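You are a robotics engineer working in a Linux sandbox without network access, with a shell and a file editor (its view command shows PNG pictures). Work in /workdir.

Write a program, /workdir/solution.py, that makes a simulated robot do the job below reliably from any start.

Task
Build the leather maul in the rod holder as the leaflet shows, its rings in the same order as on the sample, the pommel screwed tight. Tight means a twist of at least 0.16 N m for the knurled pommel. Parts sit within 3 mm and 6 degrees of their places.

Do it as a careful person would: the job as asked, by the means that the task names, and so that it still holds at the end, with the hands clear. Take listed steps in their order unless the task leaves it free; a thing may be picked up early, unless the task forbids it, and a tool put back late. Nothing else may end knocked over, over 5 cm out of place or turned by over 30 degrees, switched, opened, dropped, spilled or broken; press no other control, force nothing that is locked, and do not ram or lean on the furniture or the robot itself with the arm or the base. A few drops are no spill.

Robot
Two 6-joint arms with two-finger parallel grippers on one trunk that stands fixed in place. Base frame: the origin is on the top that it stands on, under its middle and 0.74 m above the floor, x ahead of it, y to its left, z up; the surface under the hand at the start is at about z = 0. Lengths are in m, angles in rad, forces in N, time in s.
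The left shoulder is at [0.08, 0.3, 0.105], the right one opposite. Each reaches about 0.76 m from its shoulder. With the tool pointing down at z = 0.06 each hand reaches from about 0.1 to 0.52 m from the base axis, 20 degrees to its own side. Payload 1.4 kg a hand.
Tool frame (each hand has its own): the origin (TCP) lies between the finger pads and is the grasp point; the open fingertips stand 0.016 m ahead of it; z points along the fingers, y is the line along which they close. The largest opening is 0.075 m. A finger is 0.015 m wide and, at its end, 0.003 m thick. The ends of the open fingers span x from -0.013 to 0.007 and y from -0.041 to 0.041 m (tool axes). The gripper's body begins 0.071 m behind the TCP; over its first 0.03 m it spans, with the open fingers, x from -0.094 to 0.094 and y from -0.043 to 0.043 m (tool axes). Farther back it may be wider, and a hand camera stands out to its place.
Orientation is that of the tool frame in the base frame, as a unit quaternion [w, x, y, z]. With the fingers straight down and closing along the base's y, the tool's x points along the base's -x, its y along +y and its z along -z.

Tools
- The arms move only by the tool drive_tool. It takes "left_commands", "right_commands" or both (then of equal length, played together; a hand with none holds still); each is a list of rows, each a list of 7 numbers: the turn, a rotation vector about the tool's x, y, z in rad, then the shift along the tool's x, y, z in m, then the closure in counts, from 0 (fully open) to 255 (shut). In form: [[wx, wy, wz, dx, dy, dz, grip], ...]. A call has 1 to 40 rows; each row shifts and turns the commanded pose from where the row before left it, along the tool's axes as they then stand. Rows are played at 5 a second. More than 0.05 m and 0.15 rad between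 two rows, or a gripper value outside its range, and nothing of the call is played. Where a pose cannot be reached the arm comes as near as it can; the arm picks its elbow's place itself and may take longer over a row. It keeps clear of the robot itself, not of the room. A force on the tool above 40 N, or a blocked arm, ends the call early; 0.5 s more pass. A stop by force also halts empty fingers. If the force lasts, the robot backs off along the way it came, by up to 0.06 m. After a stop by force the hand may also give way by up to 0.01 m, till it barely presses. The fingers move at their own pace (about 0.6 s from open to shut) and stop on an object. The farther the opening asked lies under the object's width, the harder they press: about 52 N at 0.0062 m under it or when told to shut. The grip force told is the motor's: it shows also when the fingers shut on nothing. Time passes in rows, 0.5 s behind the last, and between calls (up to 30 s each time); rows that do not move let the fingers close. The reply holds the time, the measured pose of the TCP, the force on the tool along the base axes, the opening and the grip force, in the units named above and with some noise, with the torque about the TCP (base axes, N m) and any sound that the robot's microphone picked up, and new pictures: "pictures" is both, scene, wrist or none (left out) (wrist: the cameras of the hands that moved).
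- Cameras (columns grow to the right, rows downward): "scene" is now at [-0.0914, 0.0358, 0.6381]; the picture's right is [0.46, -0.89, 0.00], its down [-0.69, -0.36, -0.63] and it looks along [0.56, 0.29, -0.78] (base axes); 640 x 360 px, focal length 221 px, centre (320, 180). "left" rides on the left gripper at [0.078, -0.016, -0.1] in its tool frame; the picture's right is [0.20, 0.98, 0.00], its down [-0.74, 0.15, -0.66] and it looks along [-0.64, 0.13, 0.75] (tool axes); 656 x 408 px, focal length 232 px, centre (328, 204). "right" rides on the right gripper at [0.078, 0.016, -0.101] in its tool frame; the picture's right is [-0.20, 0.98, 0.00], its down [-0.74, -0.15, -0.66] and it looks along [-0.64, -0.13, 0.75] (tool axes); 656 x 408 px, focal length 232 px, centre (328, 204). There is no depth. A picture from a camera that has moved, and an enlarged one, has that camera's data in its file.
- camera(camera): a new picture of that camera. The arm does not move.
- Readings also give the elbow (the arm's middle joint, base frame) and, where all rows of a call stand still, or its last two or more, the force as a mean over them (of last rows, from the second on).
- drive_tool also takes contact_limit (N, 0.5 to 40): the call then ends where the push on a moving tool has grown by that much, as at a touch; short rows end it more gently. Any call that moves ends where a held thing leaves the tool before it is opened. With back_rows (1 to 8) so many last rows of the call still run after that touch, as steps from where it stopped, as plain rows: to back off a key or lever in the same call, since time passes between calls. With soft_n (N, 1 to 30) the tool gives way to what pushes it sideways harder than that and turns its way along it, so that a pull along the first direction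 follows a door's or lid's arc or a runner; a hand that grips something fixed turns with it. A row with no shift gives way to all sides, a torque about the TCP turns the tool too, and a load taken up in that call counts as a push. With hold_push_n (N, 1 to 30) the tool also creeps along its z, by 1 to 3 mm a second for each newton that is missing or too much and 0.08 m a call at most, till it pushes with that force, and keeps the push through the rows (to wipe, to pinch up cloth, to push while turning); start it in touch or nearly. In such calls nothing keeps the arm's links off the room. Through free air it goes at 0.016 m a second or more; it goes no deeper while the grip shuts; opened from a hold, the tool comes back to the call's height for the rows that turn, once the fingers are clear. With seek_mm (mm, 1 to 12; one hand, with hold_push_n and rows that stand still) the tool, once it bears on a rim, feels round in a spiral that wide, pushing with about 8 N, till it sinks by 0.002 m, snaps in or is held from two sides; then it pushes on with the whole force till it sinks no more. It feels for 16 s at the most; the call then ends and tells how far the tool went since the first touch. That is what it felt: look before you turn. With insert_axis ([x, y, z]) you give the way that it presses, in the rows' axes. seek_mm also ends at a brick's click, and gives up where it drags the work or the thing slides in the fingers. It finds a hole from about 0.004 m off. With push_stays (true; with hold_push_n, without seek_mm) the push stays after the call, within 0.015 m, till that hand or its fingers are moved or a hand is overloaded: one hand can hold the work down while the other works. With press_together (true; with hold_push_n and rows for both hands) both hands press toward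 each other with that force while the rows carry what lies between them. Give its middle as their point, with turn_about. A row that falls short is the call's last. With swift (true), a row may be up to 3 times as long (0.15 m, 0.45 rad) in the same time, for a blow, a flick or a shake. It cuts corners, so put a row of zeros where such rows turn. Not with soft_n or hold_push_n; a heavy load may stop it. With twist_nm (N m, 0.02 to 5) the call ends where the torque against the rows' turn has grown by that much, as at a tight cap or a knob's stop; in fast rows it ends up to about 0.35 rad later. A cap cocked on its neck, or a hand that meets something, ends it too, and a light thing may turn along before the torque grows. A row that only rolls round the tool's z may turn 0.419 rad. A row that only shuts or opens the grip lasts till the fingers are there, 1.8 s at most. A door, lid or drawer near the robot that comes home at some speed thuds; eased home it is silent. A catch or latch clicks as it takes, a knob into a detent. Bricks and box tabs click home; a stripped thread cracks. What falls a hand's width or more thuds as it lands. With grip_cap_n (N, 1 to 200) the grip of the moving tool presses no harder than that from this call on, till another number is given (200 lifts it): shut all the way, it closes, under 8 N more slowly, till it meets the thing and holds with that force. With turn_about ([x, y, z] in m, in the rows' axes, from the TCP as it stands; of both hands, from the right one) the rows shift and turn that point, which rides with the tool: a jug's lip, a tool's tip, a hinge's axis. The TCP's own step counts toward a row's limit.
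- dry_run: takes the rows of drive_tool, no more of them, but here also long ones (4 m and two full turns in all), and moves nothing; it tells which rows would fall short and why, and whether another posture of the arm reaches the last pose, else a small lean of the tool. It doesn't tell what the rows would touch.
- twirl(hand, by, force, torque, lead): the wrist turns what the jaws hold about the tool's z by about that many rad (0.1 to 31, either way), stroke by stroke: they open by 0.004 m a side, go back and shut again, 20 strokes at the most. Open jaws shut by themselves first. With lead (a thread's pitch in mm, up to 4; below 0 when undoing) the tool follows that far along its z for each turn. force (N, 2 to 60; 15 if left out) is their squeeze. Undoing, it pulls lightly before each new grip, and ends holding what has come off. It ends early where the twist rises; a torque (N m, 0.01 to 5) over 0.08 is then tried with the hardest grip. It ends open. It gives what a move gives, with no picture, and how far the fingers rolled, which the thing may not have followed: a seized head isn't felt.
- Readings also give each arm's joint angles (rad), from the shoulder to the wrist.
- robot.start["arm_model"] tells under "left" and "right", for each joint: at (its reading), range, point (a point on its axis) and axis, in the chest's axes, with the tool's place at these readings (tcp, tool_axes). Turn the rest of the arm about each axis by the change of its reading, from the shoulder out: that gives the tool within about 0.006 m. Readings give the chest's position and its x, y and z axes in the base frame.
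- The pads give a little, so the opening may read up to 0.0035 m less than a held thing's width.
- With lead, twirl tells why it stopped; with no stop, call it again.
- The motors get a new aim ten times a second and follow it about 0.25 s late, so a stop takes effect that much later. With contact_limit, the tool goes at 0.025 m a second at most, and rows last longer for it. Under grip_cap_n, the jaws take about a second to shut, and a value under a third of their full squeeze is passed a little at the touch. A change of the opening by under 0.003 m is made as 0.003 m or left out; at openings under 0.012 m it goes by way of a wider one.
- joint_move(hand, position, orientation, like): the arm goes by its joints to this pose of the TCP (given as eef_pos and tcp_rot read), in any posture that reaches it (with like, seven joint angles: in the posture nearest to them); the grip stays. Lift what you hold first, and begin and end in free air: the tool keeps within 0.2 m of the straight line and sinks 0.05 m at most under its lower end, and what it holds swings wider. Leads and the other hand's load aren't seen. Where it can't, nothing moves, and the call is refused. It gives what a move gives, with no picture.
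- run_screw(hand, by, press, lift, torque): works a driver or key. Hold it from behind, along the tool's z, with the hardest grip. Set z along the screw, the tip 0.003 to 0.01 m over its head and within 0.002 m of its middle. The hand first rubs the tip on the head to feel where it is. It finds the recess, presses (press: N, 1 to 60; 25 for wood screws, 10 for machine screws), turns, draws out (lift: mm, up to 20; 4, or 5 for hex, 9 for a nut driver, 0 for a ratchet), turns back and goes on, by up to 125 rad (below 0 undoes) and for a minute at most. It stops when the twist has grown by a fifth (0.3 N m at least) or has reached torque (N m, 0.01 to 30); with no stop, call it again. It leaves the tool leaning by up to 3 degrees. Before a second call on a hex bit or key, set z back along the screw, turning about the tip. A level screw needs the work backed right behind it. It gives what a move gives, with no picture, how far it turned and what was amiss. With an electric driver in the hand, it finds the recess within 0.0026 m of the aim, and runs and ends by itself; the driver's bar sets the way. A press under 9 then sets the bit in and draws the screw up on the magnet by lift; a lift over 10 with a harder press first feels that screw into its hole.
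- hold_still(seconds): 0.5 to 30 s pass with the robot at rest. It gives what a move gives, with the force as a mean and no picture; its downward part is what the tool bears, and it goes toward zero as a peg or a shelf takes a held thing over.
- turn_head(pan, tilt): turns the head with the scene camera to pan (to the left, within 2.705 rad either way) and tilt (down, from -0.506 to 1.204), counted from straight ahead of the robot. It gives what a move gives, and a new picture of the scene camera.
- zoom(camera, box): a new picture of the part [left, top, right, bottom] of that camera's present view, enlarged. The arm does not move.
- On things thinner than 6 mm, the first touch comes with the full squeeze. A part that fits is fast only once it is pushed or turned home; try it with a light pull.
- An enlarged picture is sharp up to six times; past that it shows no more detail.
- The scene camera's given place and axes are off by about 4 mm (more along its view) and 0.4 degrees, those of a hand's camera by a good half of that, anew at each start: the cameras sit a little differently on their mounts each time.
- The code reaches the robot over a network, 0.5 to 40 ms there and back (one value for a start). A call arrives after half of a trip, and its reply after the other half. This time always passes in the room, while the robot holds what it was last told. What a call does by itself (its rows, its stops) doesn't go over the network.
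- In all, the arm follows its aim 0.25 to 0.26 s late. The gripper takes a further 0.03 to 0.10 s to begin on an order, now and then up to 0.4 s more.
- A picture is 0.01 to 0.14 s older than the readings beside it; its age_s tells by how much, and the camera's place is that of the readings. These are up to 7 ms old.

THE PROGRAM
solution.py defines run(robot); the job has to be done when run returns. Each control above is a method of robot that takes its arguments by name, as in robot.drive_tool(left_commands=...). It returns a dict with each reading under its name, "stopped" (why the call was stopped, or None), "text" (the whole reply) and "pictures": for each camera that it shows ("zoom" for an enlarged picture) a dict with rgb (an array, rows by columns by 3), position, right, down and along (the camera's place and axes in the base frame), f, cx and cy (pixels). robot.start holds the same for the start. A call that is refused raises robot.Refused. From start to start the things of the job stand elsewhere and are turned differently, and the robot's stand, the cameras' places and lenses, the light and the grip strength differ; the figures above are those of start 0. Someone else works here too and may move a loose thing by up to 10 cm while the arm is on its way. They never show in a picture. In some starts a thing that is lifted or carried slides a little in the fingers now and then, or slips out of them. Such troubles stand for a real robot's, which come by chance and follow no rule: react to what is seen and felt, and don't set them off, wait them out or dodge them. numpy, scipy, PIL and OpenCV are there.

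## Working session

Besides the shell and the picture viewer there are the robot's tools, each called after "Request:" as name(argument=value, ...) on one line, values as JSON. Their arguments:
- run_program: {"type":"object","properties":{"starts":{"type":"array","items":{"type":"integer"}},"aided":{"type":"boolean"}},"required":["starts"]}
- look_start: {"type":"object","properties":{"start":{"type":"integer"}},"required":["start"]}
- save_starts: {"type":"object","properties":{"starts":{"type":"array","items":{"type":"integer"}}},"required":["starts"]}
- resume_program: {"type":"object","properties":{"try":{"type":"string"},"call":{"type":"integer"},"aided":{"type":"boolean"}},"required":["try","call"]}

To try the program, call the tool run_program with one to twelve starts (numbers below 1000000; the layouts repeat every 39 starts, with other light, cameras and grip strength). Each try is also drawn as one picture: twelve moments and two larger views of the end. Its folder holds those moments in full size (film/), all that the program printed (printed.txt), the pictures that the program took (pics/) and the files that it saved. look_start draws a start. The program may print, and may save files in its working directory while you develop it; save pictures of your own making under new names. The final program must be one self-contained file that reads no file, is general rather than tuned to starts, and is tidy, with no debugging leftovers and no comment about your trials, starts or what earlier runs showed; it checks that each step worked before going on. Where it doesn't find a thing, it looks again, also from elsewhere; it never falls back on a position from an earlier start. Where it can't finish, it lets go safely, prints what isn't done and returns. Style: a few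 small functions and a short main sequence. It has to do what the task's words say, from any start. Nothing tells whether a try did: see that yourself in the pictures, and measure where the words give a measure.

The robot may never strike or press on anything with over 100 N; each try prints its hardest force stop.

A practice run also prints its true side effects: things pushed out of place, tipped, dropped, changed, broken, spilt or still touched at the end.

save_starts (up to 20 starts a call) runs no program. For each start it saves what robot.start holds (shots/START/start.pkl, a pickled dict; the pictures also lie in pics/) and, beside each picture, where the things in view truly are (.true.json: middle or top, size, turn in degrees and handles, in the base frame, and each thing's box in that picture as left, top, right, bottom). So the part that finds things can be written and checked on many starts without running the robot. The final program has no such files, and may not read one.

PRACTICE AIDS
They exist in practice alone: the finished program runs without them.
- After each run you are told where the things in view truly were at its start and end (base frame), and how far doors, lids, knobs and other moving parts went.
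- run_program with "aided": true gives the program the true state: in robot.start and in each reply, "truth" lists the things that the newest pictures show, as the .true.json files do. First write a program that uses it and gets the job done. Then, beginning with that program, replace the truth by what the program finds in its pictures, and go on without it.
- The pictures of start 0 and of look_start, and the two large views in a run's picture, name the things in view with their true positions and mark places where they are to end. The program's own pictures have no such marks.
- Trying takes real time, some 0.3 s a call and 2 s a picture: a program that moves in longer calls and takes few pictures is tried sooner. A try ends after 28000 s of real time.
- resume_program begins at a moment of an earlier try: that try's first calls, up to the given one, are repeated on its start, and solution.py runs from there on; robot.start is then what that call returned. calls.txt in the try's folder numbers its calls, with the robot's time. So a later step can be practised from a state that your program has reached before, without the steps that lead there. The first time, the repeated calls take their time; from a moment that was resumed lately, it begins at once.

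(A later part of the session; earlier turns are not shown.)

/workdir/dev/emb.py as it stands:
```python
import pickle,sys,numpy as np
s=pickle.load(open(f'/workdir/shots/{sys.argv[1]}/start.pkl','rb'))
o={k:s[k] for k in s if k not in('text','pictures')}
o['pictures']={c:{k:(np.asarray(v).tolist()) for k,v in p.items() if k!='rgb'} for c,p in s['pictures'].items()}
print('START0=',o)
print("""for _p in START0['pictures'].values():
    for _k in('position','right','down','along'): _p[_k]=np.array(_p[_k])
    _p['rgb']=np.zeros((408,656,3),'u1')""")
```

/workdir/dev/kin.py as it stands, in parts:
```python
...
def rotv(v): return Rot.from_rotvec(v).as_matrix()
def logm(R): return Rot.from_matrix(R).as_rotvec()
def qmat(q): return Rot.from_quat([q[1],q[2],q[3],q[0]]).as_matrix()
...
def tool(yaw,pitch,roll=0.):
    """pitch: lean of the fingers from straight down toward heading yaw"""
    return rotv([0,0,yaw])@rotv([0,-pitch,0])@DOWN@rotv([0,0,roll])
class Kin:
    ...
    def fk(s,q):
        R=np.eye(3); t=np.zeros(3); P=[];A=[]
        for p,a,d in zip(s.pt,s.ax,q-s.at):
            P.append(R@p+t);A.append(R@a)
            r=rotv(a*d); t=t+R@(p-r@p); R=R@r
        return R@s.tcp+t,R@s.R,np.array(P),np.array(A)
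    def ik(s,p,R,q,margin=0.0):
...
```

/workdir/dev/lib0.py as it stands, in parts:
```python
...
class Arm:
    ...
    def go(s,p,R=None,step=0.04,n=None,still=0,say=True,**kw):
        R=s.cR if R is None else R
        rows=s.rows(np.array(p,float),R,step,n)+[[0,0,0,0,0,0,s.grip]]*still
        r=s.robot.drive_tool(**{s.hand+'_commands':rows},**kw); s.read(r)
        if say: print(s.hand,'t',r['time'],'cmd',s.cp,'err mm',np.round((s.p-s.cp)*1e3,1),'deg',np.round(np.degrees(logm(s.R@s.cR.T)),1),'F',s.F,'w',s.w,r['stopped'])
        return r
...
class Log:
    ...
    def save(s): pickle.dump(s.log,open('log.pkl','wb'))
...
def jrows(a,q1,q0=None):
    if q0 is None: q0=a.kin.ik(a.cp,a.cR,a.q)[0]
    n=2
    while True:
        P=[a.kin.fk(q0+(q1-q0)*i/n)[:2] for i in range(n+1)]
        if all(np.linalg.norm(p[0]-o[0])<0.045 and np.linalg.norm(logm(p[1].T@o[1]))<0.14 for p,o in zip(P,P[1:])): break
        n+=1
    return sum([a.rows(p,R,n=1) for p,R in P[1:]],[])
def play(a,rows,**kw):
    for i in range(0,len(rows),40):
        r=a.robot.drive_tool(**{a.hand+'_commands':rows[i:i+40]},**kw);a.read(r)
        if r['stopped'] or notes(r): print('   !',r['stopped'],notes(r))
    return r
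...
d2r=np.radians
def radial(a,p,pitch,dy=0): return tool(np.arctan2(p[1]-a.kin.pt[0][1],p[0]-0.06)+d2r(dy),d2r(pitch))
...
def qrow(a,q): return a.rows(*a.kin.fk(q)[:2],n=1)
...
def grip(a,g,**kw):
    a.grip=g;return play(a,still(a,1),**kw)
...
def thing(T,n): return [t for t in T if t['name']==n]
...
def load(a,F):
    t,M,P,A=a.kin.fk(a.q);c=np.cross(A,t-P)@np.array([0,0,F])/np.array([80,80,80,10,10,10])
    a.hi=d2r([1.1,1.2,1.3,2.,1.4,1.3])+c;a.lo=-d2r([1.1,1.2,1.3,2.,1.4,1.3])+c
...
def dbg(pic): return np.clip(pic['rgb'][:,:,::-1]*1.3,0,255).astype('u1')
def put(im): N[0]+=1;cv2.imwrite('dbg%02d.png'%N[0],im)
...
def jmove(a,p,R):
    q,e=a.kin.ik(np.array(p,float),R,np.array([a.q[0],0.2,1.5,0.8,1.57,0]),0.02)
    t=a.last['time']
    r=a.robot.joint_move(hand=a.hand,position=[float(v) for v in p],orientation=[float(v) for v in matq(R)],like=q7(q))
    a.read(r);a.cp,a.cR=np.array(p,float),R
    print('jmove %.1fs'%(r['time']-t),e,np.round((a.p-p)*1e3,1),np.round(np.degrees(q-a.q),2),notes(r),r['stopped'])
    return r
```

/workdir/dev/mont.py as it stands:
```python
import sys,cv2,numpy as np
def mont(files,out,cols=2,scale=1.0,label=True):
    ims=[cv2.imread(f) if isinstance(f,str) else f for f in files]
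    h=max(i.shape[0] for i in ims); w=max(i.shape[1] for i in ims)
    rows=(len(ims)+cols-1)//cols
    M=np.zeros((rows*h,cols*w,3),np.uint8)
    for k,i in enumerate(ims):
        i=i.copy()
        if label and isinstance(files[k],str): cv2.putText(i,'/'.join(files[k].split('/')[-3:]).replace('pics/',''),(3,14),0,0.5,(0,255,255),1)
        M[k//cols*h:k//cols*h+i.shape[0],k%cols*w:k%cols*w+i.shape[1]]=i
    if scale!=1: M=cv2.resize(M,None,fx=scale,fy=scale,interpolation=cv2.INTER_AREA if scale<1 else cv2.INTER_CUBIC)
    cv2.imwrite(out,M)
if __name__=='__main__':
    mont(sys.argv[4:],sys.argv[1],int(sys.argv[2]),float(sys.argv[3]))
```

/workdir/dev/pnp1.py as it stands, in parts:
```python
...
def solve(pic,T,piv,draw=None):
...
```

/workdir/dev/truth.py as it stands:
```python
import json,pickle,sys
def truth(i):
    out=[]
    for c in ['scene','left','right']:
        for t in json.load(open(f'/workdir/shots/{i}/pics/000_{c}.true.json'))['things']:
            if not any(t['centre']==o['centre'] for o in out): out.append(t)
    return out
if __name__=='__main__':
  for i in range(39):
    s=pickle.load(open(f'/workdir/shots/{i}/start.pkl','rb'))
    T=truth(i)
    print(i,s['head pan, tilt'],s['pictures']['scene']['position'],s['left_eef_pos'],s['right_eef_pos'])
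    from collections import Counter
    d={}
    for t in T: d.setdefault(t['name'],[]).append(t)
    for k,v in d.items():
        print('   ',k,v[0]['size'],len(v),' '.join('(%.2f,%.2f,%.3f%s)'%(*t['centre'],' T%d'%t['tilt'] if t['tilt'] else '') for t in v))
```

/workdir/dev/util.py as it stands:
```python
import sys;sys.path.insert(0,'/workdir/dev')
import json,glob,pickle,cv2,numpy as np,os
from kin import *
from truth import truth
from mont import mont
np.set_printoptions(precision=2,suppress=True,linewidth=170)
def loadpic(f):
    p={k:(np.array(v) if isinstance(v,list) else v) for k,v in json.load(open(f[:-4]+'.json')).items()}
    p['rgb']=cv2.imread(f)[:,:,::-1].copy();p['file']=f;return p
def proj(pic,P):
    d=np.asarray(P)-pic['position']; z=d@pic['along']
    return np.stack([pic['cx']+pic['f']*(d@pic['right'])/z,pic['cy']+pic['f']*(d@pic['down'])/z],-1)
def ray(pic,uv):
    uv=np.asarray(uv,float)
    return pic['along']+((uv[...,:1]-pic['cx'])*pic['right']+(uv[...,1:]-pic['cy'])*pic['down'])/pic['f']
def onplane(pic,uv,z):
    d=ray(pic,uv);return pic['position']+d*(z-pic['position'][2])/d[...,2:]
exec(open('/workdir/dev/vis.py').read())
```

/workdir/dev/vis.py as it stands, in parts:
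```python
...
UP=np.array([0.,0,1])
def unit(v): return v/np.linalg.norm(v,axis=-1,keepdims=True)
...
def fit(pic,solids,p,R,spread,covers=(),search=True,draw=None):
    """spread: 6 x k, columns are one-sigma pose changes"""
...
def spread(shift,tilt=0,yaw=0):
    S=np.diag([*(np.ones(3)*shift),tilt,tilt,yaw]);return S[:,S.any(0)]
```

View /tmp/m.png

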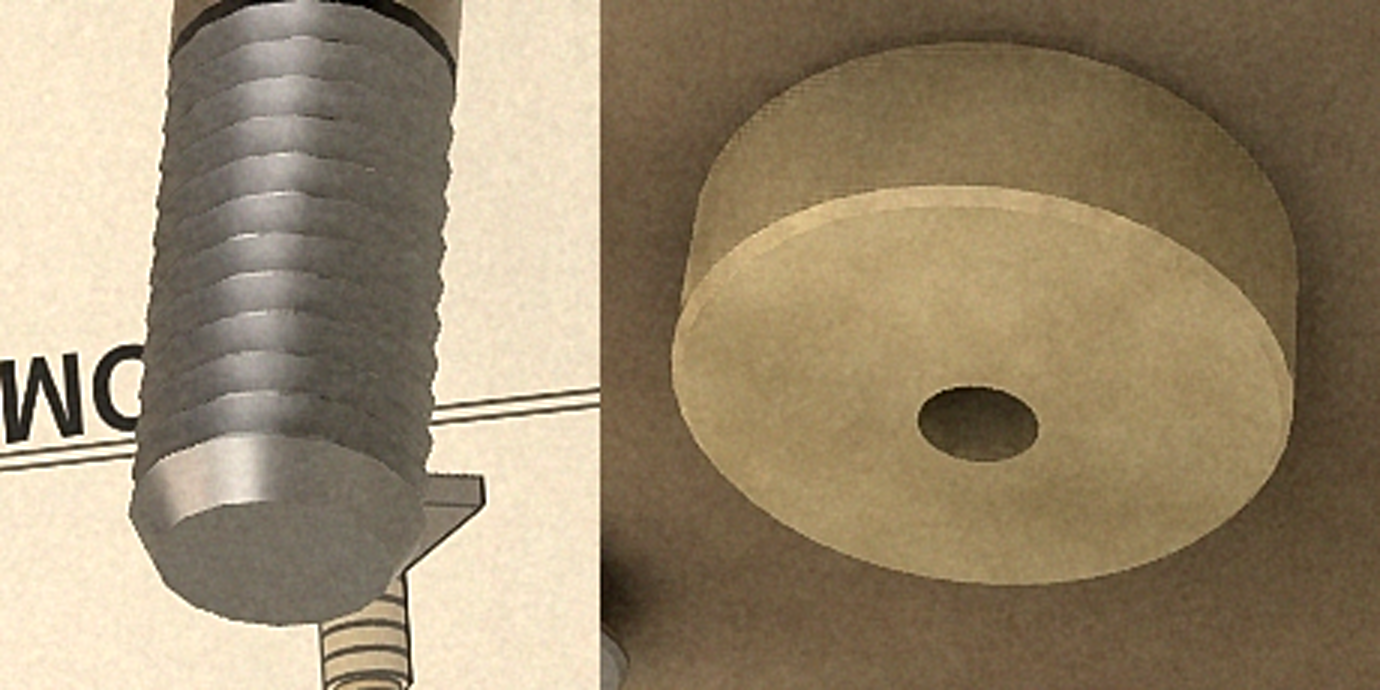

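```bash
cd /workdir; cat >> dev/lib0.py <<'E'
TIP=[(.005,-.11,-.0185,0),(.0049,-.0185,-.002,0),(.0039,-.002,0,0)]
def annulus(r,h,c): return [(r,-h/2+c,h/2-c,0),(r-c,-h/2,h/2,0),(-.0055,-h/2,h/2,0)]
DISC=annulus(.028,.016,.001);RING=annulus(.0165,.0105,.0007);COLLAR=annulus(.021,.009,.0007)
def turn_to(a,b):
    c=np.cross(a,b);s=np.linalg.norm(c);return rotv(c/max(s,1e-9)*np.arctan2(s,a@b))
def nudge(a,p,R,tol,point=np.zeros(3),tries=8,say=False):
    if not hasattr(a,'hi'): load(a,0)
    w=1/np.array(tol)
    for i in range(tries+1):
        t,M,P,A=a.kin.fk(a.q);x=a.p+a.R@point
        e=np.r_[p+R@point-x,logm(R@a.R.T)]*w
        if say: print('   nudge',i,np.round(e,1))
        if np.abs(e).max()<1 or i==tries: break
        J=np.vstack([np.cross(A,x-P).T,A.T])*w[:,None];size=(J**2).sum(0);best=(np.inf,None)
        damp=.03 if np.abs(e[3:]).max()<1 else .0005
        for m in range(1,64):
            S=np.array([m>>j&1 for j in range(6)],bool);K=J[:,S];dq=np.zeros(6)
            dq[S]=np.linalg.solve(K.T@K+np.diag(size[S])*damp,K.T@e)
            c=((e-J@dq)**2).sum()+damp*(size*(S*.01**2+dq**2)).sum()
            if c<best[0]: best=c,dq
        if best[1] is None or not best[1].any(): break
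        dq=best[1];q0=a.q.copy();mid=(a.hi+a.lo)/2;thr=np.where(dq>0,a.hi,a.lo);half=(a.hi-a.lo)/2
        extra=np.sign(dq)*np.minimum(np.abs(dq)*.6,half*.5)
        push=np.where(dq!=0,thr+dq+extra,mid)
        big=np.abs(dq).max()>d2r(1.5)
        play(a,(jrows(a,q0+push) if big else qrow(a,q0+push))+qrow(a,q0+dq+mid))
        m=a.q-q0;stuck=np.abs(m)<.0008
        corr=np.where(stuck,np.sign(dq)*np.maximum(np.minimum(np.abs(dq),.01),.004),np.clip(.5*(dq-m),-.006,.006))*(dq!=0)
        if say: print('      dq',np.round(np.degrees(dq),2),'got',np.round(np.degrees(m),2))
        a.hi=a.hi+corr*np.where(dq>0,1,0);a.lo=a.lo+corr*np.where(dq<0,1,0)
    return i,np.round(e,1)
def pick(a,d,solid,h,pitch=33):
    Rd=radial(a,d,pitch);grasp=np.array([.002,0,.010]);load(a,0)
    jmove(a,a.p*[1,1,0]+[0,0,.31],a.R) if a.p[2]<.29 else None
    jmove(a,d*[1,1,0]+[0,0,.30],radial(a,d,45))
    jmove(a,d+[0,0,.045]-Rd@grasp,Rd)
    pic=wrist(a,d,2.5);im=dbg(pic);p,R,q=fit(pic,solid,d,np.eye(3),spread(.007,.06),draw=im);put(im)
    print('part',p,np.degrees(logm(R)),q)
    up=R[:,2];Rd=turn_to(UP,up)@Rd if abs(up[2])>.99 else Rd
    g=p-up*h/2+up*.0195;g=g+(Rd@-grasp-up*(up@Rd@-grasp))
    a.go(g+up*.008,Rd,say=False);print(nudge(a,g,Rd,[.0015,.0015,.001,.03,.03,.05],grasp,tries=5))
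    grip(a,255,grip_cap_n=25);print('width',a.w)
    hp,hR=a.R.T@(p-a.p),a.R.T@R
    a.go(a.cp+[0,0,.06],say=False)
    pic=wrist(a,a.p+a.R@hp,3.5);im=dbg(pic);p,R,q=fit(pic,solid,a.p+a.R@hp,a.R@hR,spread(.002,.05),draw=im);put(im)
    print('hand',hp*1e3,a.R.T@(p-a.p)*1e3,a.R.T@R[:,2],q)
    jmove(a,d*[1,1,0]+[0,0,.30],radial(a,d,45))
    return a.R.T@(p-a.p)*0+HP(a,pic,p,R)[0],HP(a,pic,p,R)[1]
def HP(a,pic,p,R): return pic['R'].T@(p-pic['p']),pic['R'].T@R
_wrist=wrist
def wrist(a,P,k):
    pic=_wrist(a,P,k);pic['p'],pic['R']=a.p.copy(),a.R.copy();return pic
E
cat > dev/e8.py <<'E'
def thread(a,tip,tR,solid,h,hp,hR,offs):
    Rp=radial(a,tip,33)
    def goal(dz,off=(0,0)):
        R=turn_to(Rp@hR[:,2],tR[:,2])@Rp;f=unit(Rp[:,2]*[1,1,0])
        return tip+tR[:,2]*(dz+h/2)+f*off[0]+np.cross(UP,f)*off[1]-R@hp,R
    def look(s,k=3.5):
        nonlocal tip,tR,hp,hR
        pic=wrist(a,a.p+a.R@hp-[0,0,.018],k);im=dbg(pic)
        p,R,q=fit(pic,solid,a.p+a.R@hp,a.R@hR,spread(.0005,.01),draw=im);hp,hR=HP(a,pic,p,R)
        tip,tR,q2=fit(pic,TIP,tip,tR,spread(s,s*8),covers=[(solid,p,R)],draw=im);put(im)
        f=unit(Rp[:,2]*[1,1,0]);B=np.array([f,np.cross(UP,f),UP])
        d=tR.T@(p-R[:,2]*h/2-tip);print('rel fwd,left,up',np.round(B@d*1e3,2),'tilt',np.round(np.degrees(B@np.cross(tR[:,2],R[:,2])),1),'q %.2f %.2f'%(q,q2),'tip',np.round(tip*1e3,1),np.round(tR[:,2],3))
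    p,R=goal(.035);jmove(a,p,R);look(.006,2.5);load(a,.5)
    print(nudge(a,*goal(.018),[.002,.002,.003,.02,.02,.05],hp,say=1));look(.002)
    for off in offs:
        print('--- offset',off)
        for i in range(2):
            print(nudge(a,*goal(.003,off),[.0004,.0004,.001,.03,.03,.1],hp));look(.001)
        print(nudge(a,*goal(-.004,off),[.0004,.0004,.001,.05,.05,.1],hp,tries=1,say=1));look(.001)
        z=a.p[2];r=a.go(a.cp-[0,0,.025],n=5,contact_limit=8);print('sank',z-a.p[2],thing(r['truth'],'maul rod'))
        if z-a.p[2]>.012: break
        jmove(a,*goal(.012));load(a,.5)
    look(.002)
    r=a.go(a.cp-[0,0,.07],n=10,contact_limit=10);print('sank',z-a.p[2],thing(r['truth'],'maul rod'));wrist(a,a.p,1.5)
    r=grip(a,0);print(r['text'][-300:]);wrist(a,a.p-[0,0,.1],1.5)
    a.go(a.p*0+a.cp+[0,0,.31-a.p[2]],radial(a,tip,40))
    print(thing(a.last['truth'],'maul rod'),[t['centre'] for t in thing(a.last['truth'],'rawhide disc')])
def run(robot):
    robot=Log(robot)
    L,R=Arm(robot,'left'),Arm(robot,'right')
    H=np.array([.31,.157,0]);tip=H+[0,0,.249]
    L.go(L.p-L.R[:,2]*.05+[0,0,.02]);L.go(L.cp+[0,0,.19])
    for d,offs in(([.329,.347,.017],[(0,0)]),([.254,.302,.017],[(0,.002),(0,.0013),(0,0)]),([.118,.422,.008],[(.002,0),(.0013,0),(0,0)])):
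        hp,hR=pick(L,np.array(d),DISC,.016)
        thread(L,tip,np.eye(3),DISC,.016,hp,hR,offs)
    robot.save()
E
(cat dev/kin.py dev/vis.py; python3 dev/emb.py 4; cat dev/lib0.py dev/e8.py) > solution.py
```

```text
(no output)
```

Request:
resume_program(try="012_start4", call=59, aided=true)

```text
start 4: the program crashed; ended at 111 s after 36 calls; force stops 0; side effects: none; picture: runs/014_start4/film.png
truly, at the start (base frame, m): rod holder middle [0.31, 0.157, 0.016], turned -90.0 degrees; maul rod middle [0.45, 0.535, 0.114], turned -118.0 degrees; rawhide disc middle [0.118, 0.422, 0.008], turned 148.0 degrees; rawhide disc middle [0.254, 0.302, 0.017], turned -90.0 degrees; rawhide disc middle [0.39, 0.674, 0.008], turned -56.0 degrees; rawhide disc middle [0.329, 0.347, 0.017], turned -90.0 degrees; brass collar middle [0.46, 0.449, 0.009], turned 60.0 degrees; leather ring middle [0.451, 0.031, 0.014], turned -2.0 degrees; leather ring middle [0.452, -0.068, 0.014], turned 75.0 degrees; leather ring middle [0.409, 0.107, 0.005], turned -102.0 degrees; leather ring middle [0.245, -0.104, 0.014], turned -7.0 degrees; leather ring middle [0.202, 0.086, 0.005], turned 172.0 degrees; leather ring middle [0.493, -0.153, 0.005], turned 138.0 degrees; leather ring middle [0.41, -0.265, 0.005], turned 54.0 degrees; leather ring middle [0.107, -0.026, 0.005], turned -17.0 degrees; leather ring middle [0.304, -0.121, 0.014], turned 149.0 degrees
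truly, at the end (base frame, m): rod holder middle [0.31, 0.157, 0.016], turned -90.0 degrees; maul rod middle [0.31, 0.157, 0.135], turned -150.0 degrees; rawhide disc middle [0.118, 0.422, 0.008], turned 148.0 degrees; rawhide disc middle [0.212, 0.392, 0.015], turned -21.0 degrees; rawhide disc middle [0.254, 0.301, 0.017], turned -90.0 degrees; rawhide disc middle [0.39, 0.674, 0.008], turned -56.0 degrees; rawhide disc middle [0.31, 0.157, 0.045], turned -129.0 degrees; brass collar middle [0.46, 0.448, 0.009], turned 61.0 degrees; leather ring middle [0.451, 0.031, 0.014], turned -2.0 degrees; leather ring middle [0.452, -0.068, 0.014], turned 75.0 degrees; leather ring middle [0.409, 0.107, 0.005], turned -102.0 degrees; leather ring middle [0.245, -0.104, 0.014], turned -7.0 degrees; leather ring middle [0.202, 0.086, 0.005], turned 172.0 degrees; leather ring middle [0.493, -0.153, 0.005], turned 138.0 degrees; leather ring middle [0.41, -0.265, 0.005], turned 54.0 degrees; leather ring middle [0.107, -0.026, 0.005], turned -17.0 degrees
538 stopped in row 5 (left hand): the force on the tool changed by as much as was asked; the commanded pose now lies on the row's line, as far along as the tool got
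sank 0.01529999999999998 [{'name': 'maul rod', 'centre': [0.31, 0.157, 0.135], 'size': [0.052, 0.052, 0.228], 'yaw': -150.0, 'tilt': 0, 'foot_top_z': [0.021, 0.249]}]
rel fwd,left,up [ -1.29  -0.23 -18.87] tilt [-1.2  0.8 -0. ] q 0.73 0.56 tip [310.8 161.1 247.7] [0.02  0.012 1.   ]
left t 107.4 cmd [0.3128 0.1581 0.1728] err mm [-0.8  0.6  7. ] deg [ 0.7  1.1 -0. ] F [ 3.9 -2.5  4.6] w 0.0538 None
sank 0.08580000000000002 [{'name': 'maul rod', 'centre': [0.31, 0.157, 0.135], 'size': [0.052, 0.052, 0.228], 'yaw': -150.0, 'tilt': 0, 'foot_top_z': [0.021, 0.249]}]
   ! None ['heard: thud']
[0.031, -0.38, 0.0, 1.518, 1.286, 1.585, 0.021]
right_elbow: [-0.0179, -0.3019, 0.3499]
left joints allow a turn about the tool's z of: [2.269, -2.094]
chest position: [-0.0001, -0.0002, 0.105]
chest axes: [[1.0, 0.0, 0.0], [0.0, 1.0, 0.0], [0.0, 0.0, 1.0]]
head pan, tilt: [0.354, 0.972]
heard: thud
left t 110.1 cmd [0.3128 0.1581 0.3031] err mm [ 4.7 -4.4 14.4] deg [-2.4 -1.7  0.6] F [-2.7  2.  -3.8] w 0.0747 None
[{'name': 'maul rod', 'centre': [0.31, 0.157, 0.135], 'size': [0.052, 0.052, 0.228], 'yaw': -150.0, 'tilt': 0, 'foot_top_z': [0.021, 0.249]}] [[0.118, 0.422, 0.008], [0.254, 0.301, 0.017], [0.39, 0.674, 0.008], [0.31, 0.157, 0.045]]
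jmove 1.1s 2.776804328469627e-06 [ 1.5 -0.9  8.6] [-0.46  0.23  1.14  0.43 -0.29 -0.68] [] None
Traceback (most recent call last):
  File "solution.py", line 364, in run
    hp,hR=pick(L,np.array(d),DISC,.016)
          ~~~~^^^^^^^^^^^^^^^^^^^^^^^^^
  File "solution.py", line 314, in pick
    jmove(a,d+[0,0,.045]-Rd@grasp,Rd)
    ~~~~~^^^^^^^^^^^^^^^^^^^^^^^^^^^^
  File "solution.py", line 275, in jmove
    r=a.robot.joint_move(hand=a.hand,position=[float(v) for v in p],orientation=[float(v) for v in matq(R)],like=q7(q))
  File "solution.py", line 184, in f
    r=getattr(s.r,n)(**kw);s.log.append((n,kw,s.strip(r)));return r
Refused: it found no way there; nothing moved
```

```bash
cd /workdir; cut -c1-260 runs/014_start4/printed.txt | head -48; python3 dev/mont.py /tmp/m.png 3 0.8 runs/014_start4/dbg0[1-7].png $(ls runs/014_start4/pics/*zoom.png | tail -2)
```

```text
left t 78.0 cmd [0.2633 0.1722 0.1239] err mm [ 0.8 -7.  -6. ] deg [-0.9 -0.  -1.1] F [ 2.1  2.4 -3. ] w 0.075 None
left t 79.5 cmd [0.2633 0.1722 0.3139] err mm [ 6.2 -7.6 -4.4] deg [-0.9  0.1  0.2] F [ 2.4  3.1 -3.4] w 0.075 None
jmove 1.4s 3.3060962846237404e-05 [ 2.5  4.  -1.3] [-0.43  0.35 -1.16  1.62 -2.3  -1.48] [] None
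jmove 1.3s 5.925230300828339e-07 [-10.   -1.2  -0.7] [-0.31  0.09  0.85 -3.53 -0.93 -0.56] [] None
part [0.333  0.3482 0.0173] [-0.7082 -0.4923  0.    ] 0.8112075924873352
(3, array([-0. , -0.3,  0.1,  0.1,  0.1, -0.1]))
width 0.0538
hand [ 3.3096 -0.2417 11.6057] [11.2496  1.3038  9.7165] [-0.5738  0.0025 -0.819 ] 0.6856056451797485
jmove 1.5s 2.3181952048663085e-06 [8.  1.9 2.8] [ 0.55  0.36 -1.12  3.01  0.8   0.13] [] None
jmove 1.1s 4.3335508042114316e-05 [ 2.9 -3.5 -1.6] [ 0.14  0.41 -1.28  1.87  0.98  0.56] [] None
rel fwd,left,up [ 9.67 -6.46 34.86] tilt [ 0.6 -1.8  0. ] q 0.79 0.68 tip [307.1 163.2 248. ] [0.022 0.009 1.   ]
   nudge 0 [-2.6  5.1 -5.6  0.3  1.7  0.3]
      dq [-1.77 -2.57  6.13 -1.68 -1.04 -0.35] got [-1.95 -2.92  6.42 -1.72 -0.8  -0.29]
   nudge 1 [ 0.3 -1.  -0.1 -0.   0.3 -0.1]
(1, array([ 0.3, -1. , -0.1, -0. ,  0.3, -0.1]))
rel fwd,left,up [-3.36  2.62 18.19] tilt [ 0.3 -0.1 -0. ] q 0.79 0.71 tip [309.1 160.8 248.3] [0.018 0.014 1.   ]
--- offset (0, 0)
(3, array([-0.3,  0.6,  0.5, -0.7, -0.2,  0.5]))
rel fwd,left,up [ 0.02 -1.65  3.41] tilt [ 1.3  1.  -0. ] q 0.80 0.98 tip [310.  162.2 247.8] [0.018 0.014 1.   ]
(3, array([ 0.1,  0.4, -0.1,  0.2, -0.4, -0.3]))
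rel fwd,left,up [-0.05  1.05  3.16] tilt [-0.5  0.3 -0. ] q 0.78 0.98 tip [309.4 160.7 247.5] [0.018 0.014 1.   ]
   nudge 0 [-1.7 -2.7 -7.1  0.1 -0.2 -0.3]
      dq [0.   0.54 0.81 0.   0.   1.28] got [0.   0.4  0.92 0.   0.   1.09]
   nudge 1 [ 1.  -1.4 -0.5  0.1 -0.7 -0.5]
(1, array([ 1. , -1.4, -0.5,  0.1, -0.7, -0.5]))
rel fwd,left,up [-1.16 -0.11 -3.5 ] tilt [-1.2  1.6 -0. ] q 0.79 0.96 tip [310.  161.2 247.7] [0.017 0.014 1.   ]
left t 103.6 cmd [0.3128 0.1581 0.2428] err mm [-0.9  1.4  7.5] deg [ 0.3  0.1 -0.1] F [-2.6  2.2 -2.9] w 0.0538 stopped in row 5 (left hand): the force on the tool changed by as much as was asked; the commanded pose now lies on the row's line, as far along as
sank 0.01529999999999998 [{'name': 'maul rod', 'centre': [0.31, 0.157, 0.135], 'size': [0.052, 0.052, 0.228], 'yaw': -150.0, 'tilt': 0, 'foot_top_z': [0.021, 0.249]}]
rel fwd,left,up [ -1.29  -0.23 -18.87] tilt [-1.2  0.8 -0. ] q 0.73 0.56 tip [310.8 161.1 247.7] [0.02  0.012 1.   ]
left t 107.4 cmd [0.3128 0.1581 0.1728] err mm [-0.8  0.6  7. ] deg [ 0.7  1.1 -0. ] F [ 3.9 -2.5  4.6] w 0.0538 None
sank 0.08580000000000002 [{'name': 'maul rod', 'centre': [0.31, 0.157, 0.135], 'size': [0.052, 0.052, 0.228], 'yaw': -150.0, 'tilt': 0, 'foot_top_z': [0.021, 0.249]}]
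   ! None ['heard: thud']
[0.031, -0.38, 0.0, 1.518, 1.286, 1.585, 0.021]
right_elbow: [-0.0179, -0.3019, 0.3499]
left joints allow a turn about the tool's z of: [2.269, -2.094]
chest position: [-0.0001, -0.0002, 0.105]
chest axes: [[1.0, 0.0, 0.0], [0.0, 1.0, 0.0], [0.0, 0.0, 1.0]]
head pan, tilt: [0.354, 0.972]
heard: thud
left t 110.1 cmd [0.3128 0.1581 0.3031] err mm [ 4.7 -4.4 14.4] deg [-2.4 -1.7  0.6] F [-2.7  2.  -3.8] w 0.0747 None
[{'name': 'maul rod', 'centre': [0.31, 0.157, 0.135], 'size': [0.052, 0.052, 0.228], 'yaw': -150.0, 'tilt': 0, 'foot_top_z': [0.021, 0.249]}] [[0.118, 0.422, 0.008], [0.254, 0.301, 0.017], [0.39, 0.674, 0.008], [0.31, 0.157, 0.045]]
jmove 1.1s 2.776804328469627e-06 [ 1.5 -0.9  8.6] [-0.46  0.23  1.14  0.43 -0.29 -0.68] [] None
Traceback (most recent call last):
  File "solution.py", line 364, in run
```

View /tmp/m.png

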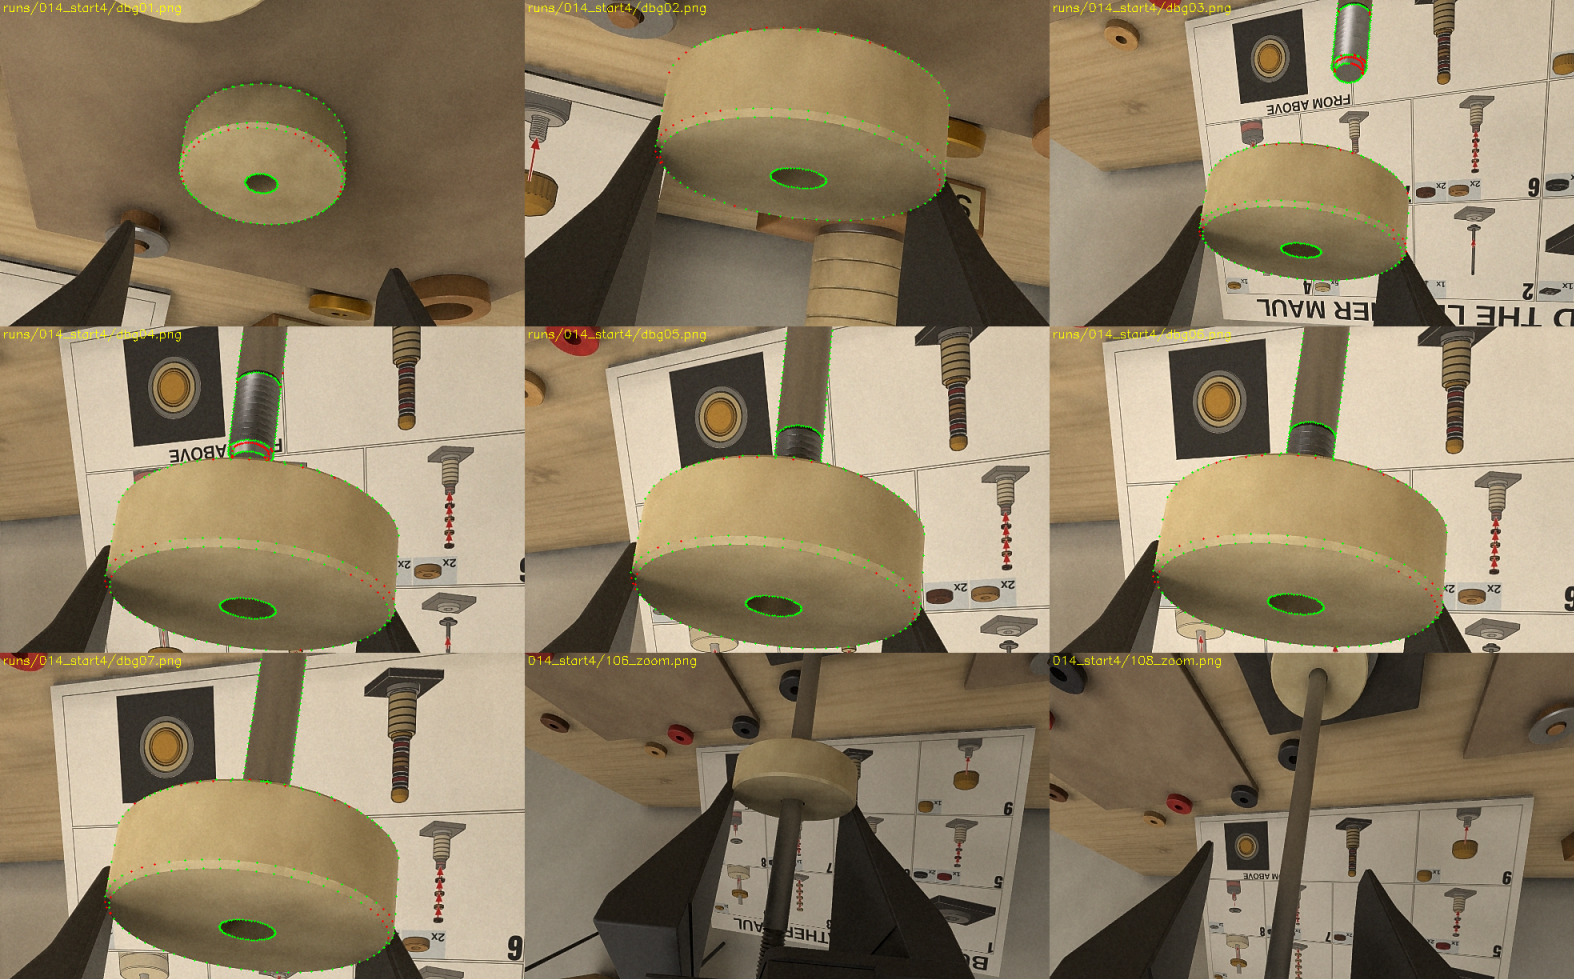

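```bash
cd /workdir
cd dev; python3 - <<'E'
from util import *
p=loadpic('../runs/013_start4/pics/082_scene.png')
cv2.imwrite('/tmp/m.png',cv2.resize(np.clip(p['rgb'][100:330,200:520,::-1]*1.4,0,255).astype('u1'),None,fx=3,fy=3,interpolation=cv2.INTER_CUBIC))
print(onplane(p,[320,240],.013)*1e3)
E
```

```text
[133.39 108.88  13.  ]
```

View /tmp/m.png

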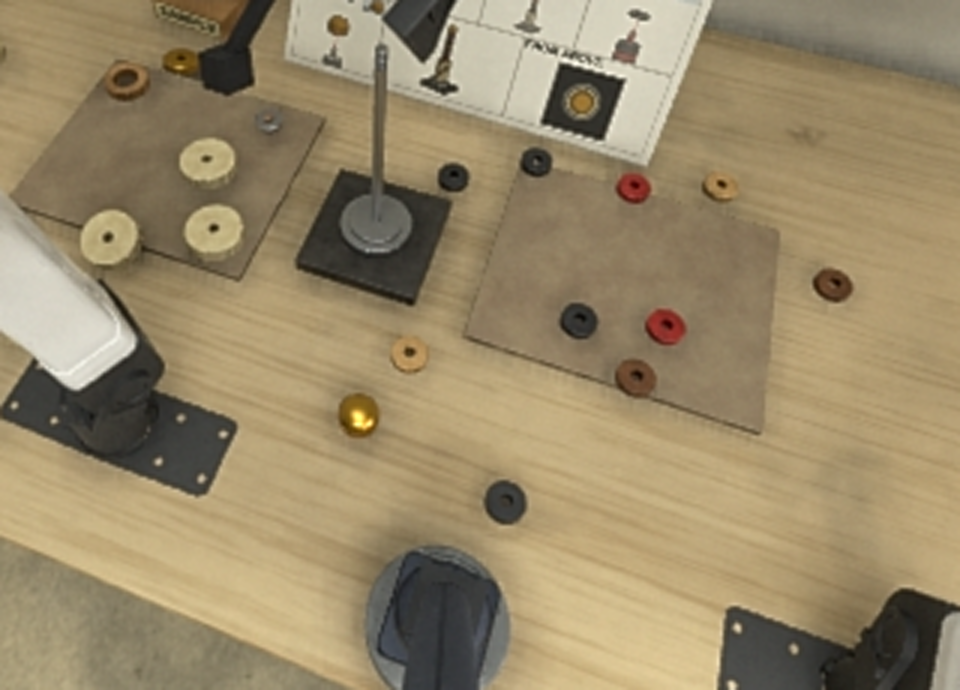

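```bash
cd /workdir; cat > dev/e9.py <<'E'
def run(robot):
    robot=Log(robot)
    L,R=Arm(robot,'left'),Arm(robot,'right')
    H=np.array([.31,.157,0]);tip=H+[0,0,.249]
    L.go(L.p-L.R[:,2]*.05+[0,0,.02]);L.go(L.cp+[0,0,.22])
    jmove(L,np.array([.42,.12,.40]),tool(0,d2r(75)))
    jmove(R,np.array([.33,-.12,.43]),tool(d2r(90),d2r(52)))
    wrist(R,L.p-L.R[:,2]*.09,1.6)
    jmove(L,np.array([.42,.12,.40]),tool(0,d2r(75),d2r(-90)))
    wrist(R,L.p-L.R[:,2]*.09,1.6)
    grip(L,140)
    wrist(R,L.p-L.R[:,2]*.02,4)
    jmove(L,np.array([.42,.12,.40]),tool(0,d2r(75)))
    wrist(R,L.p-L.R[:,2]*.02,4)
    grip(L,0)
    jmove(R,np.array([.3,-.3,.33]),tool(0,d2r(45)))
    w=np.array([.404,.312,.021]);Rd=radial(L,w,33)
    jmove(L,w+[0,0,.3],radial(L,w,45));jmove(L,w+[0,0,.04],Rd);wrist(L,w,4)
    L.go(w+[0,0,.02],say=False);wrist(L,w,4)
    jmove(L,w+[0,0,.3],radial(L,w,45))
    w=np.array([.133,.109,.013]);Rd=radial(L,w,33,35)
    jmove(L,np.array([.2,.1,.32]),radial(L,w,40,35));jmove(L,w+[0,0,.06],Rd);wrist(L,w,4)
    L.go(w+[0,0,.03],say=False);wrist(L,w,4)
    robot.save()
E
(cat dev/kin.py dev/vis.py; python3 dev/emb.py 4; cat dev/lib0.py dev/e9.py) > solution.py
```

```text
(no output)
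```

Request:
resume_program(try="012_start4", call=59, aided=false)

```text
start 4: the program crashed; ended at 81 s after 4 calls; force stops 0; side effects: none; picture: runs/015_start4/film.png
truly, at the start (base frame, m): rod holder middle [0.31, 0.157, 0.016], turned -90.0 degrees; maul rod middle [0.45, 0.535, 0.114], turned -118.0 degrees; rawhide disc middle [0.118, 0.422, 0.008], turned 148.0 degrees; rawhide disc middle [0.254, 0.302, 0.017], turned -90.0 degrees; rawhide disc middle [0.39, 0.674, 0.008], turned -56.0 degrees; rawhide disc middle [0.329, 0.347, 0.017], turned -90.0 degrees; brass collar middle [0.46, 0.449, 0.009], turned 60.0 degrees; leather ring middle [0.451, 0.031, 0.014], turned -2.0 degrees; leather ring middle [0.452, -0.068, 0.014], turned 75.0 degrees; leather ring middle [0.409, 0.107, 0.005], turned -102.0 degrees; leather ring middle [0.245, -0.104, 0.014], turned -7.0 degrees; leather ring middle [0.202, 0.086, 0.005], turned 172.0 degrees; leather ring middle [0.493, -0.153, 0.005], turned 138.0 degrees; leather ring middle [0.41, -0.265, 0.005], turned 54.0 degrees; leather ring middle [0.107, -0.026, 0.005], turned -17.0 degrees; leather ring middle [0.304, -0.121, 0.014], turned 149.0 degrees
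truly, at the end (base frame, m): rod holder middle [0.31, 0.157, 0.016], turned -90.0 degrees; maul rod middle [0.31, 0.157, 0.135], turned -150.0 degrees; rawhide disc middle [0.118, 0.422, 0.008], turned 148.0 degrees; rawhide disc middle [0.212, 0.392, 0.015], turned -21.0 degrees; rawhide disc middle [0.254, 0.301, 0.017], turned -90.0 degrees; rawhide disc middle [0.39, 0.674, 0.008], turned -56.0 degrees; rawhide disc middle [0.328, 0.346, 0.017], turned -90.0 degrees; brass collar middle [0.46, 0.448, 0.009], turned 61.0 degrees; leather ring middle [0.451, 0.031, 0.014], turned -2.0 degrees; leather ring middle [0.452, -0.068, 0.014], turned 75.0 degrees; leather ring middle [0.409, 0.107, 0.005], turned -102.0 degrees; leather ring middle [0.245, -0.104, 0.014], turned -7.0 degrees; leather ring middle [0.202, 0.086, 0.005], turned 172.0 degrees; leather ring middle [0.493, -0.153, 0.005], turned 138.0 degrees; leather ring middle [0.41, -0.265, 0.005], turned 54.0 degrees; leather ring middle [0.107, -0.026, 0.005], turned -17.0 degrees
left t 77.9 cmd [0.2633 0.1722 0.1239] err mm [ 0.7 -7.4 -5.8] deg [-0.9  0.1 -1.1] F [ 2.1  2.4 -3. ] w 0.075 None
left t 79.7 cmd [0.2633 0.1722 0.3439] err mm [ 7.4 -9.5 -4.9] deg [-1.   0.1  0.1] F [ 1.1  1.9 -3.8] w 0.075 None
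jmove 1.0s 2.3962823897970442e-06 [ -5.3  -7.1 -25.1] [-0.62 -0.31 -1.85 -2.8   1.73 -1.36] [] None
Traceback (most recent call last):
  File "solution.py", line 337, in run
    jmove(R,np.array([.33,-.12,.43]),tool(d2r(90),d2r(52)))
    ~~~~~^^^^^^^^^^^^^^^^^^^^^^^^^^^^^^^^^^^^^^^^^^^^^^^^^^
  File "solution.py", line 275, in jmove
    r=a.robot.joint_move(hand=a.hand,position=[float(v) for v in p],orientation=[float(v) for v in matq(R)],like=q7(q))
  File "solution.py", line 184, in f
    r=getattr(s.r,n)(**kw);s.log.append((n,kw,s.strip(r)));return r
Refused: it found no way there; nothing moved
```

```bash
cd /workdir/dev; python3 - <<'E'
from util import *
s=pickle.load(open('../shots/4/start.pkl','rb'));K=Kin(s,'right');KL=Kin(s,'left');d=np.radians
for p,y,t in[([.33,-.12,.43],90,52),([.36,-.1,.33],80,55),([.36,-.1,.33],75,60),([.36,-.1,.36],70,60)]:
    print(K.ik(np.array(p),tool(d(y),d(t)),np.array([0,.2,1.5,.8,1.57,0])))
# min pitch at pommel height and psi range
for H in([.31,.157],[.26,.207],[.31,.057],[.31,.207]):
  H=np.array([*H,.255]);b=np.arctan2(H[1]-.3,H[0]-.06)
  for pitch in(20,25,30,35,40,45,55,70):
    ok=[]
    for sg in(-1,1):
        q=np.array([-b,.2,1.5,.8,1.57,0]);last=None
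        for psi in range(0,150,3):
            q,e=KL.ik(H,tool(b+d(sg*psi),d(pitch)),q,.03)
            if e>1e-3: break
            last=sg*psi
        ok.append(last)
    print(H,pitch,ok)
E
```

```text
(array([ 0.28,  0.44,  0.03,  1.54,  0.7 , -1.11]), np.float64(0.1962582728285689))
(array([ 0.31,  0.14,  1.01,  1.41,  0.76, -0.82]), np.float64(3.3529161969440873e-06))
(array([ 0.3 , -0.  ,  1.24,  1.16,  0.75, -0.67]), np.float64(3.577446903129099e-05))
(array([ 0.32,  0.02,  1.09,  1.21,  0.82, -0.56]), np.float64(4.3381292315376776e-05))
[0.31 0.16 0.26] 20 [None, None]
[0.31 0.16 0.26] 25 [-36, 36]
[0.31 0.16 0.26] 30 [-45, 45]
[0.31 0.16 0.26] 35 [-51, 51]
[0.31 0.16 0.26] 40 [-54, 54]
[0.31 0.16 0.26] 45 [-57, 57]
[0.31 0.16 0.26] 55 [-57, 57]
[0.31 0.16 0.26] 70 [-57, 57]
[0.26 0.21 0.26] 20 [None, None]
[0.26 0.21 0.26] 25 [-27, 27]
[0.26 0.21 0.26] 30 [-36, 36]
[0.26 0.21 0.26] 35 [-42, 42]
[0.26 0.21 0.26] 40 [-45, 45]
[0.26 0.21 0.26] 45 [-48, 48]
[0.26 0.21 0.26] 55 [-48, 48]
[0.26 0.21 0.26] 70 [-45, 45]
[0.31 0.06 0.26] 20 [None, None]
[0.31 0.06 0.26] 25 [-30, 30]
[0.31 0.06 0.26] 30 [-42, 42]
[0.31 0.06 0.26] 35 [-51, 51]
[0.31 0.06 0.26] 40 [-54, 54]
[0.31 0.06 0.26] 45 [-57, 57]
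[0.31 0.06 0.26] 55 [-63, 63]
[0.31 0.06 0.26] 70 [-63, 63]
[0.31 0.21 0.26] 20 [None, None]
[0.31 0.21 0.26] 25 [-33, 33]
[0.31 0.21 0.26] 30 [-45, 45]
[0.31 0.21 0.26] 35 [-48, 48]
[0.31 0.21 0.26] 40 [-51, 54]
[0.31 0.21 0.26] 45 [-54, 54]
[0.31 0.21 0.26] 55 [-57, 57]
[0.31 0.21 0.26] 70 [-54, 54]
```

```bash
cd /workdir; sed -i 's/\[.42,.12,.40\]/[.44,.10,.34]/g; s/jmove(R,np.array(\[.33,-.12,.43\]),tool(d2r(90),d2r(52)))/jmove(R,np.array([.36,-.1,.33]),tool(d2r(80),d2r(55)))/' dev/e9.py; (cat dev/kin.py dev/vis.py; python3 dev/emb.py 4; cat dev/lib0.py dev/e9.py) > solution.py
```

```text
(no output)
```

Request:
resume_program(try="012_start4", call=59, aided=false)

```text
start 4: the program ran to its end; ended at 96 s after 24 calls; force stops 0; side effects: none; picture: runs/016_start4/film.png
truly, at the start (base frame, m): rod holder middle [0.31, 0.157, 0.016], turned -90.0 degrees; maul rod middle [0.45, 0.535, 0.114], turned -118.0 degrees; rawhide disc middle [0.118, 0.422, 0.008], turned 148.0 degrees; rawhide disc middle [0.254, 0.302, 0.017], turned -90.0 degrees; rawhide disc middle [0.39, 0.674, 0.008], turned -56.0 degrees; rawhide disc middle [0.329, 0.347, 0.017], turned -90.0 degrees; brass collar middle [0.46, 0.449, 0.009], turned 60.0 degrees; leather ring middle [0.451, 0.031, 0.014], turned -2.0 degrees; leather ring middle [0.452, -0.068, 0.014], turned 75.0 degrees; leather ring middle [0.409, 0.107, 0.005], turned -102.0 degrees; leather ring middle [0.245, -0.104, 0.014], turned -7.0 degrees; leather ring middle [0.202, 0.086, 0.005], turned 172.0 degrees; leather ring middle [0.493, -0.153, 0.005], turned 138.0 degrees; leather ring middle [0.41, -0.265, 0.005], turned 54.0 degrees; leather ring middle [0.107, -0.026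, 0.005], turned -17.0 degrees; leather ring middle [0.304, -0.121, 0.014], turned 149.0 degrees
truly, at the end (base frame, m): rod holder middle [0.31, 0.157, 0.016], turned -90.0 degrees; maul rod middle [0.31, 0.157, 0.135], turned -150.0 degrees; rawhide disc middle [0.39, 0.674, 0.008], turned -56.0 degrees; rawhide disc middle [0.328, 0.346, 0.017], turned -90.0 degrees; brass collar middle [0.46, 0.448, 0.009], turned 61.0 degrees; leather ring middle [0.451, 0.031, 0.014], turned -2.0 degrees; leather ring middle [0.452, -0.068, 0.014], turned 75.0 degrees; leather ring middle [0.409, 0.107, 0.005], turned -102.0 degrees; leather ring middle [0.245, -0.104, 0.014], turned -7.0 degrees; leather ring middle [0.202, 0.086, 0.005], turned 172.0 degrees; leather ring middle [0.493, -0.153, 0.005], turned 138.0 degrees; leather ring middle [0.41, -0.265, 0.005], turned 54.0 degrees; leather ring middle [0.107, -0.026, 0.005], turned -17.0 degrees; leather ring middle [0.304, -0.121, 0.014], turned 149.0 degrees; leather ring middle [0.283, -0.047, 0.014], turned 34.0 degrees; steel washer middle [0.403, 0.311, 0.021], turned -90.0 degrees
left t 78.0 cmd [0.2633 0.1722 0.1239] err mm [ 0.6 -7.3 -5.3] deg [-1. -0. -1.] F [ 2.1  2.4 -2.8] w 0.075 None
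left t 79.7 cmd [0.2633 0.1722 0.3439] err mm [ 7.3 -8.9 -4.3] deg [-1.1 -0.   0.2] F [ 1.1  1.8 -3.7] w 0.075 None
jmove 1.0s 4.7959860393635406e-05 [ -8.6  -4.3 -29. ] [-0.43 -0.57 -1.37 -4.34  2.13 -1.3 ] [] None
jmove 4.8s 9.824542252702798e-05 [  9.3  -7.  -10.6] [ 0.14 -0.2  -1.13  1.58 -4.37 -4.13] [] None
jmove 2.4s 7.175606000823593e-07 [-0.2 -1.1 -9. ] [-0.43 -0.96  0.99 -1.9  -1.01  4.79] [] None
jmove 1.3s 8.120360944148742e-05 [ 0.9 -2.8  0.2] [ 0.6   0.91 -1.54  1.85  1.22 -4.8 ] [] None
jmove 5.9s 4.032428370924726e-05 [-9.7  8.8  6.4] [-0.22  1.08  1.1  -1.61  3.75  4.23] [] None
jmove 2.3s 5.001838169141776e-05 [7.9 6.1 4.9] [-0.3   0.57 -1.19  3.32 -3.22 -1.37] [] None
jmove 1.4s 1.4107584183429133e-05 [-9.1  0.   0.9] [-0.25  0.38  0.77 -3.45 -0.7  -0.57] [] None
jmove 1.5s 8.102541740673505e-05 [10.4  0.2  7.1] [-0.31  0.28 -0.54  3.48 -0.7  -0.57] [] None
jmove 1.5s 6.594522390102648e-05 [ 1.  -7.6  5.1] [ 0.39 -0.35  0.94  1.54  1.96  1.59] [] None
jmove 1.4s 4.0522050731747704e-05 [-2.1  8.  -1. ] [ 0.73 -0.54  0.76 -2.52  1.39  1.4 ] [] None
```

```bash
cd /workdir; cat > dev/t3.py <<'E'
from util import *
run=sys.argv[1];log=pickle.load(open(run+'/log.pkl','rb'))
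fs=sorted(glob.glob(run+'/pics/*zoom.png'))[-8:];k=0;out=[]
for n,kw,r in log:
    if 'left_eef_pos' in r: last=r
    if n=='zoom':
        p=loadpic(fs[k]);im=np.clip(p['rgb'][:,:,::-1]*1.6,0,255).astype('u1')
        t=np.array(last['left_eef_pos']);R=qmat(last['left_tcp_rot'])
        if k<4:
            s=.02 if k<2 else .01
            for a in np.arange(-.1,.101,s):
                for z in np.arange(-.2,.021,s):
                    P=t+R@([a,0,z] if k in(0,3) else [0,a,z]);u=proj(p,P)
                    cv2.circle(im,(int(u[0]),int(u[1])),3 if abs(a)+abs(z)<1e-6 else 1,(0,0,255) if abs(a)<1e-6 or abs(z)<1e-6 else (0,255,0),-1)
        out.append(im);k+=1
cv2.imwrite('/tmp/m.png',np.vstack([np.hstack(out[:2]),np.hstack(out[2:4])]))
cv2.imwrite('/tmp/m2.png',np.vstack([np.hstack(out[4:6]),np.hstack(out[6:8])]))
E
cd dev; python3 t3.py ../runs/016_start4
```

```text
(no output)
```

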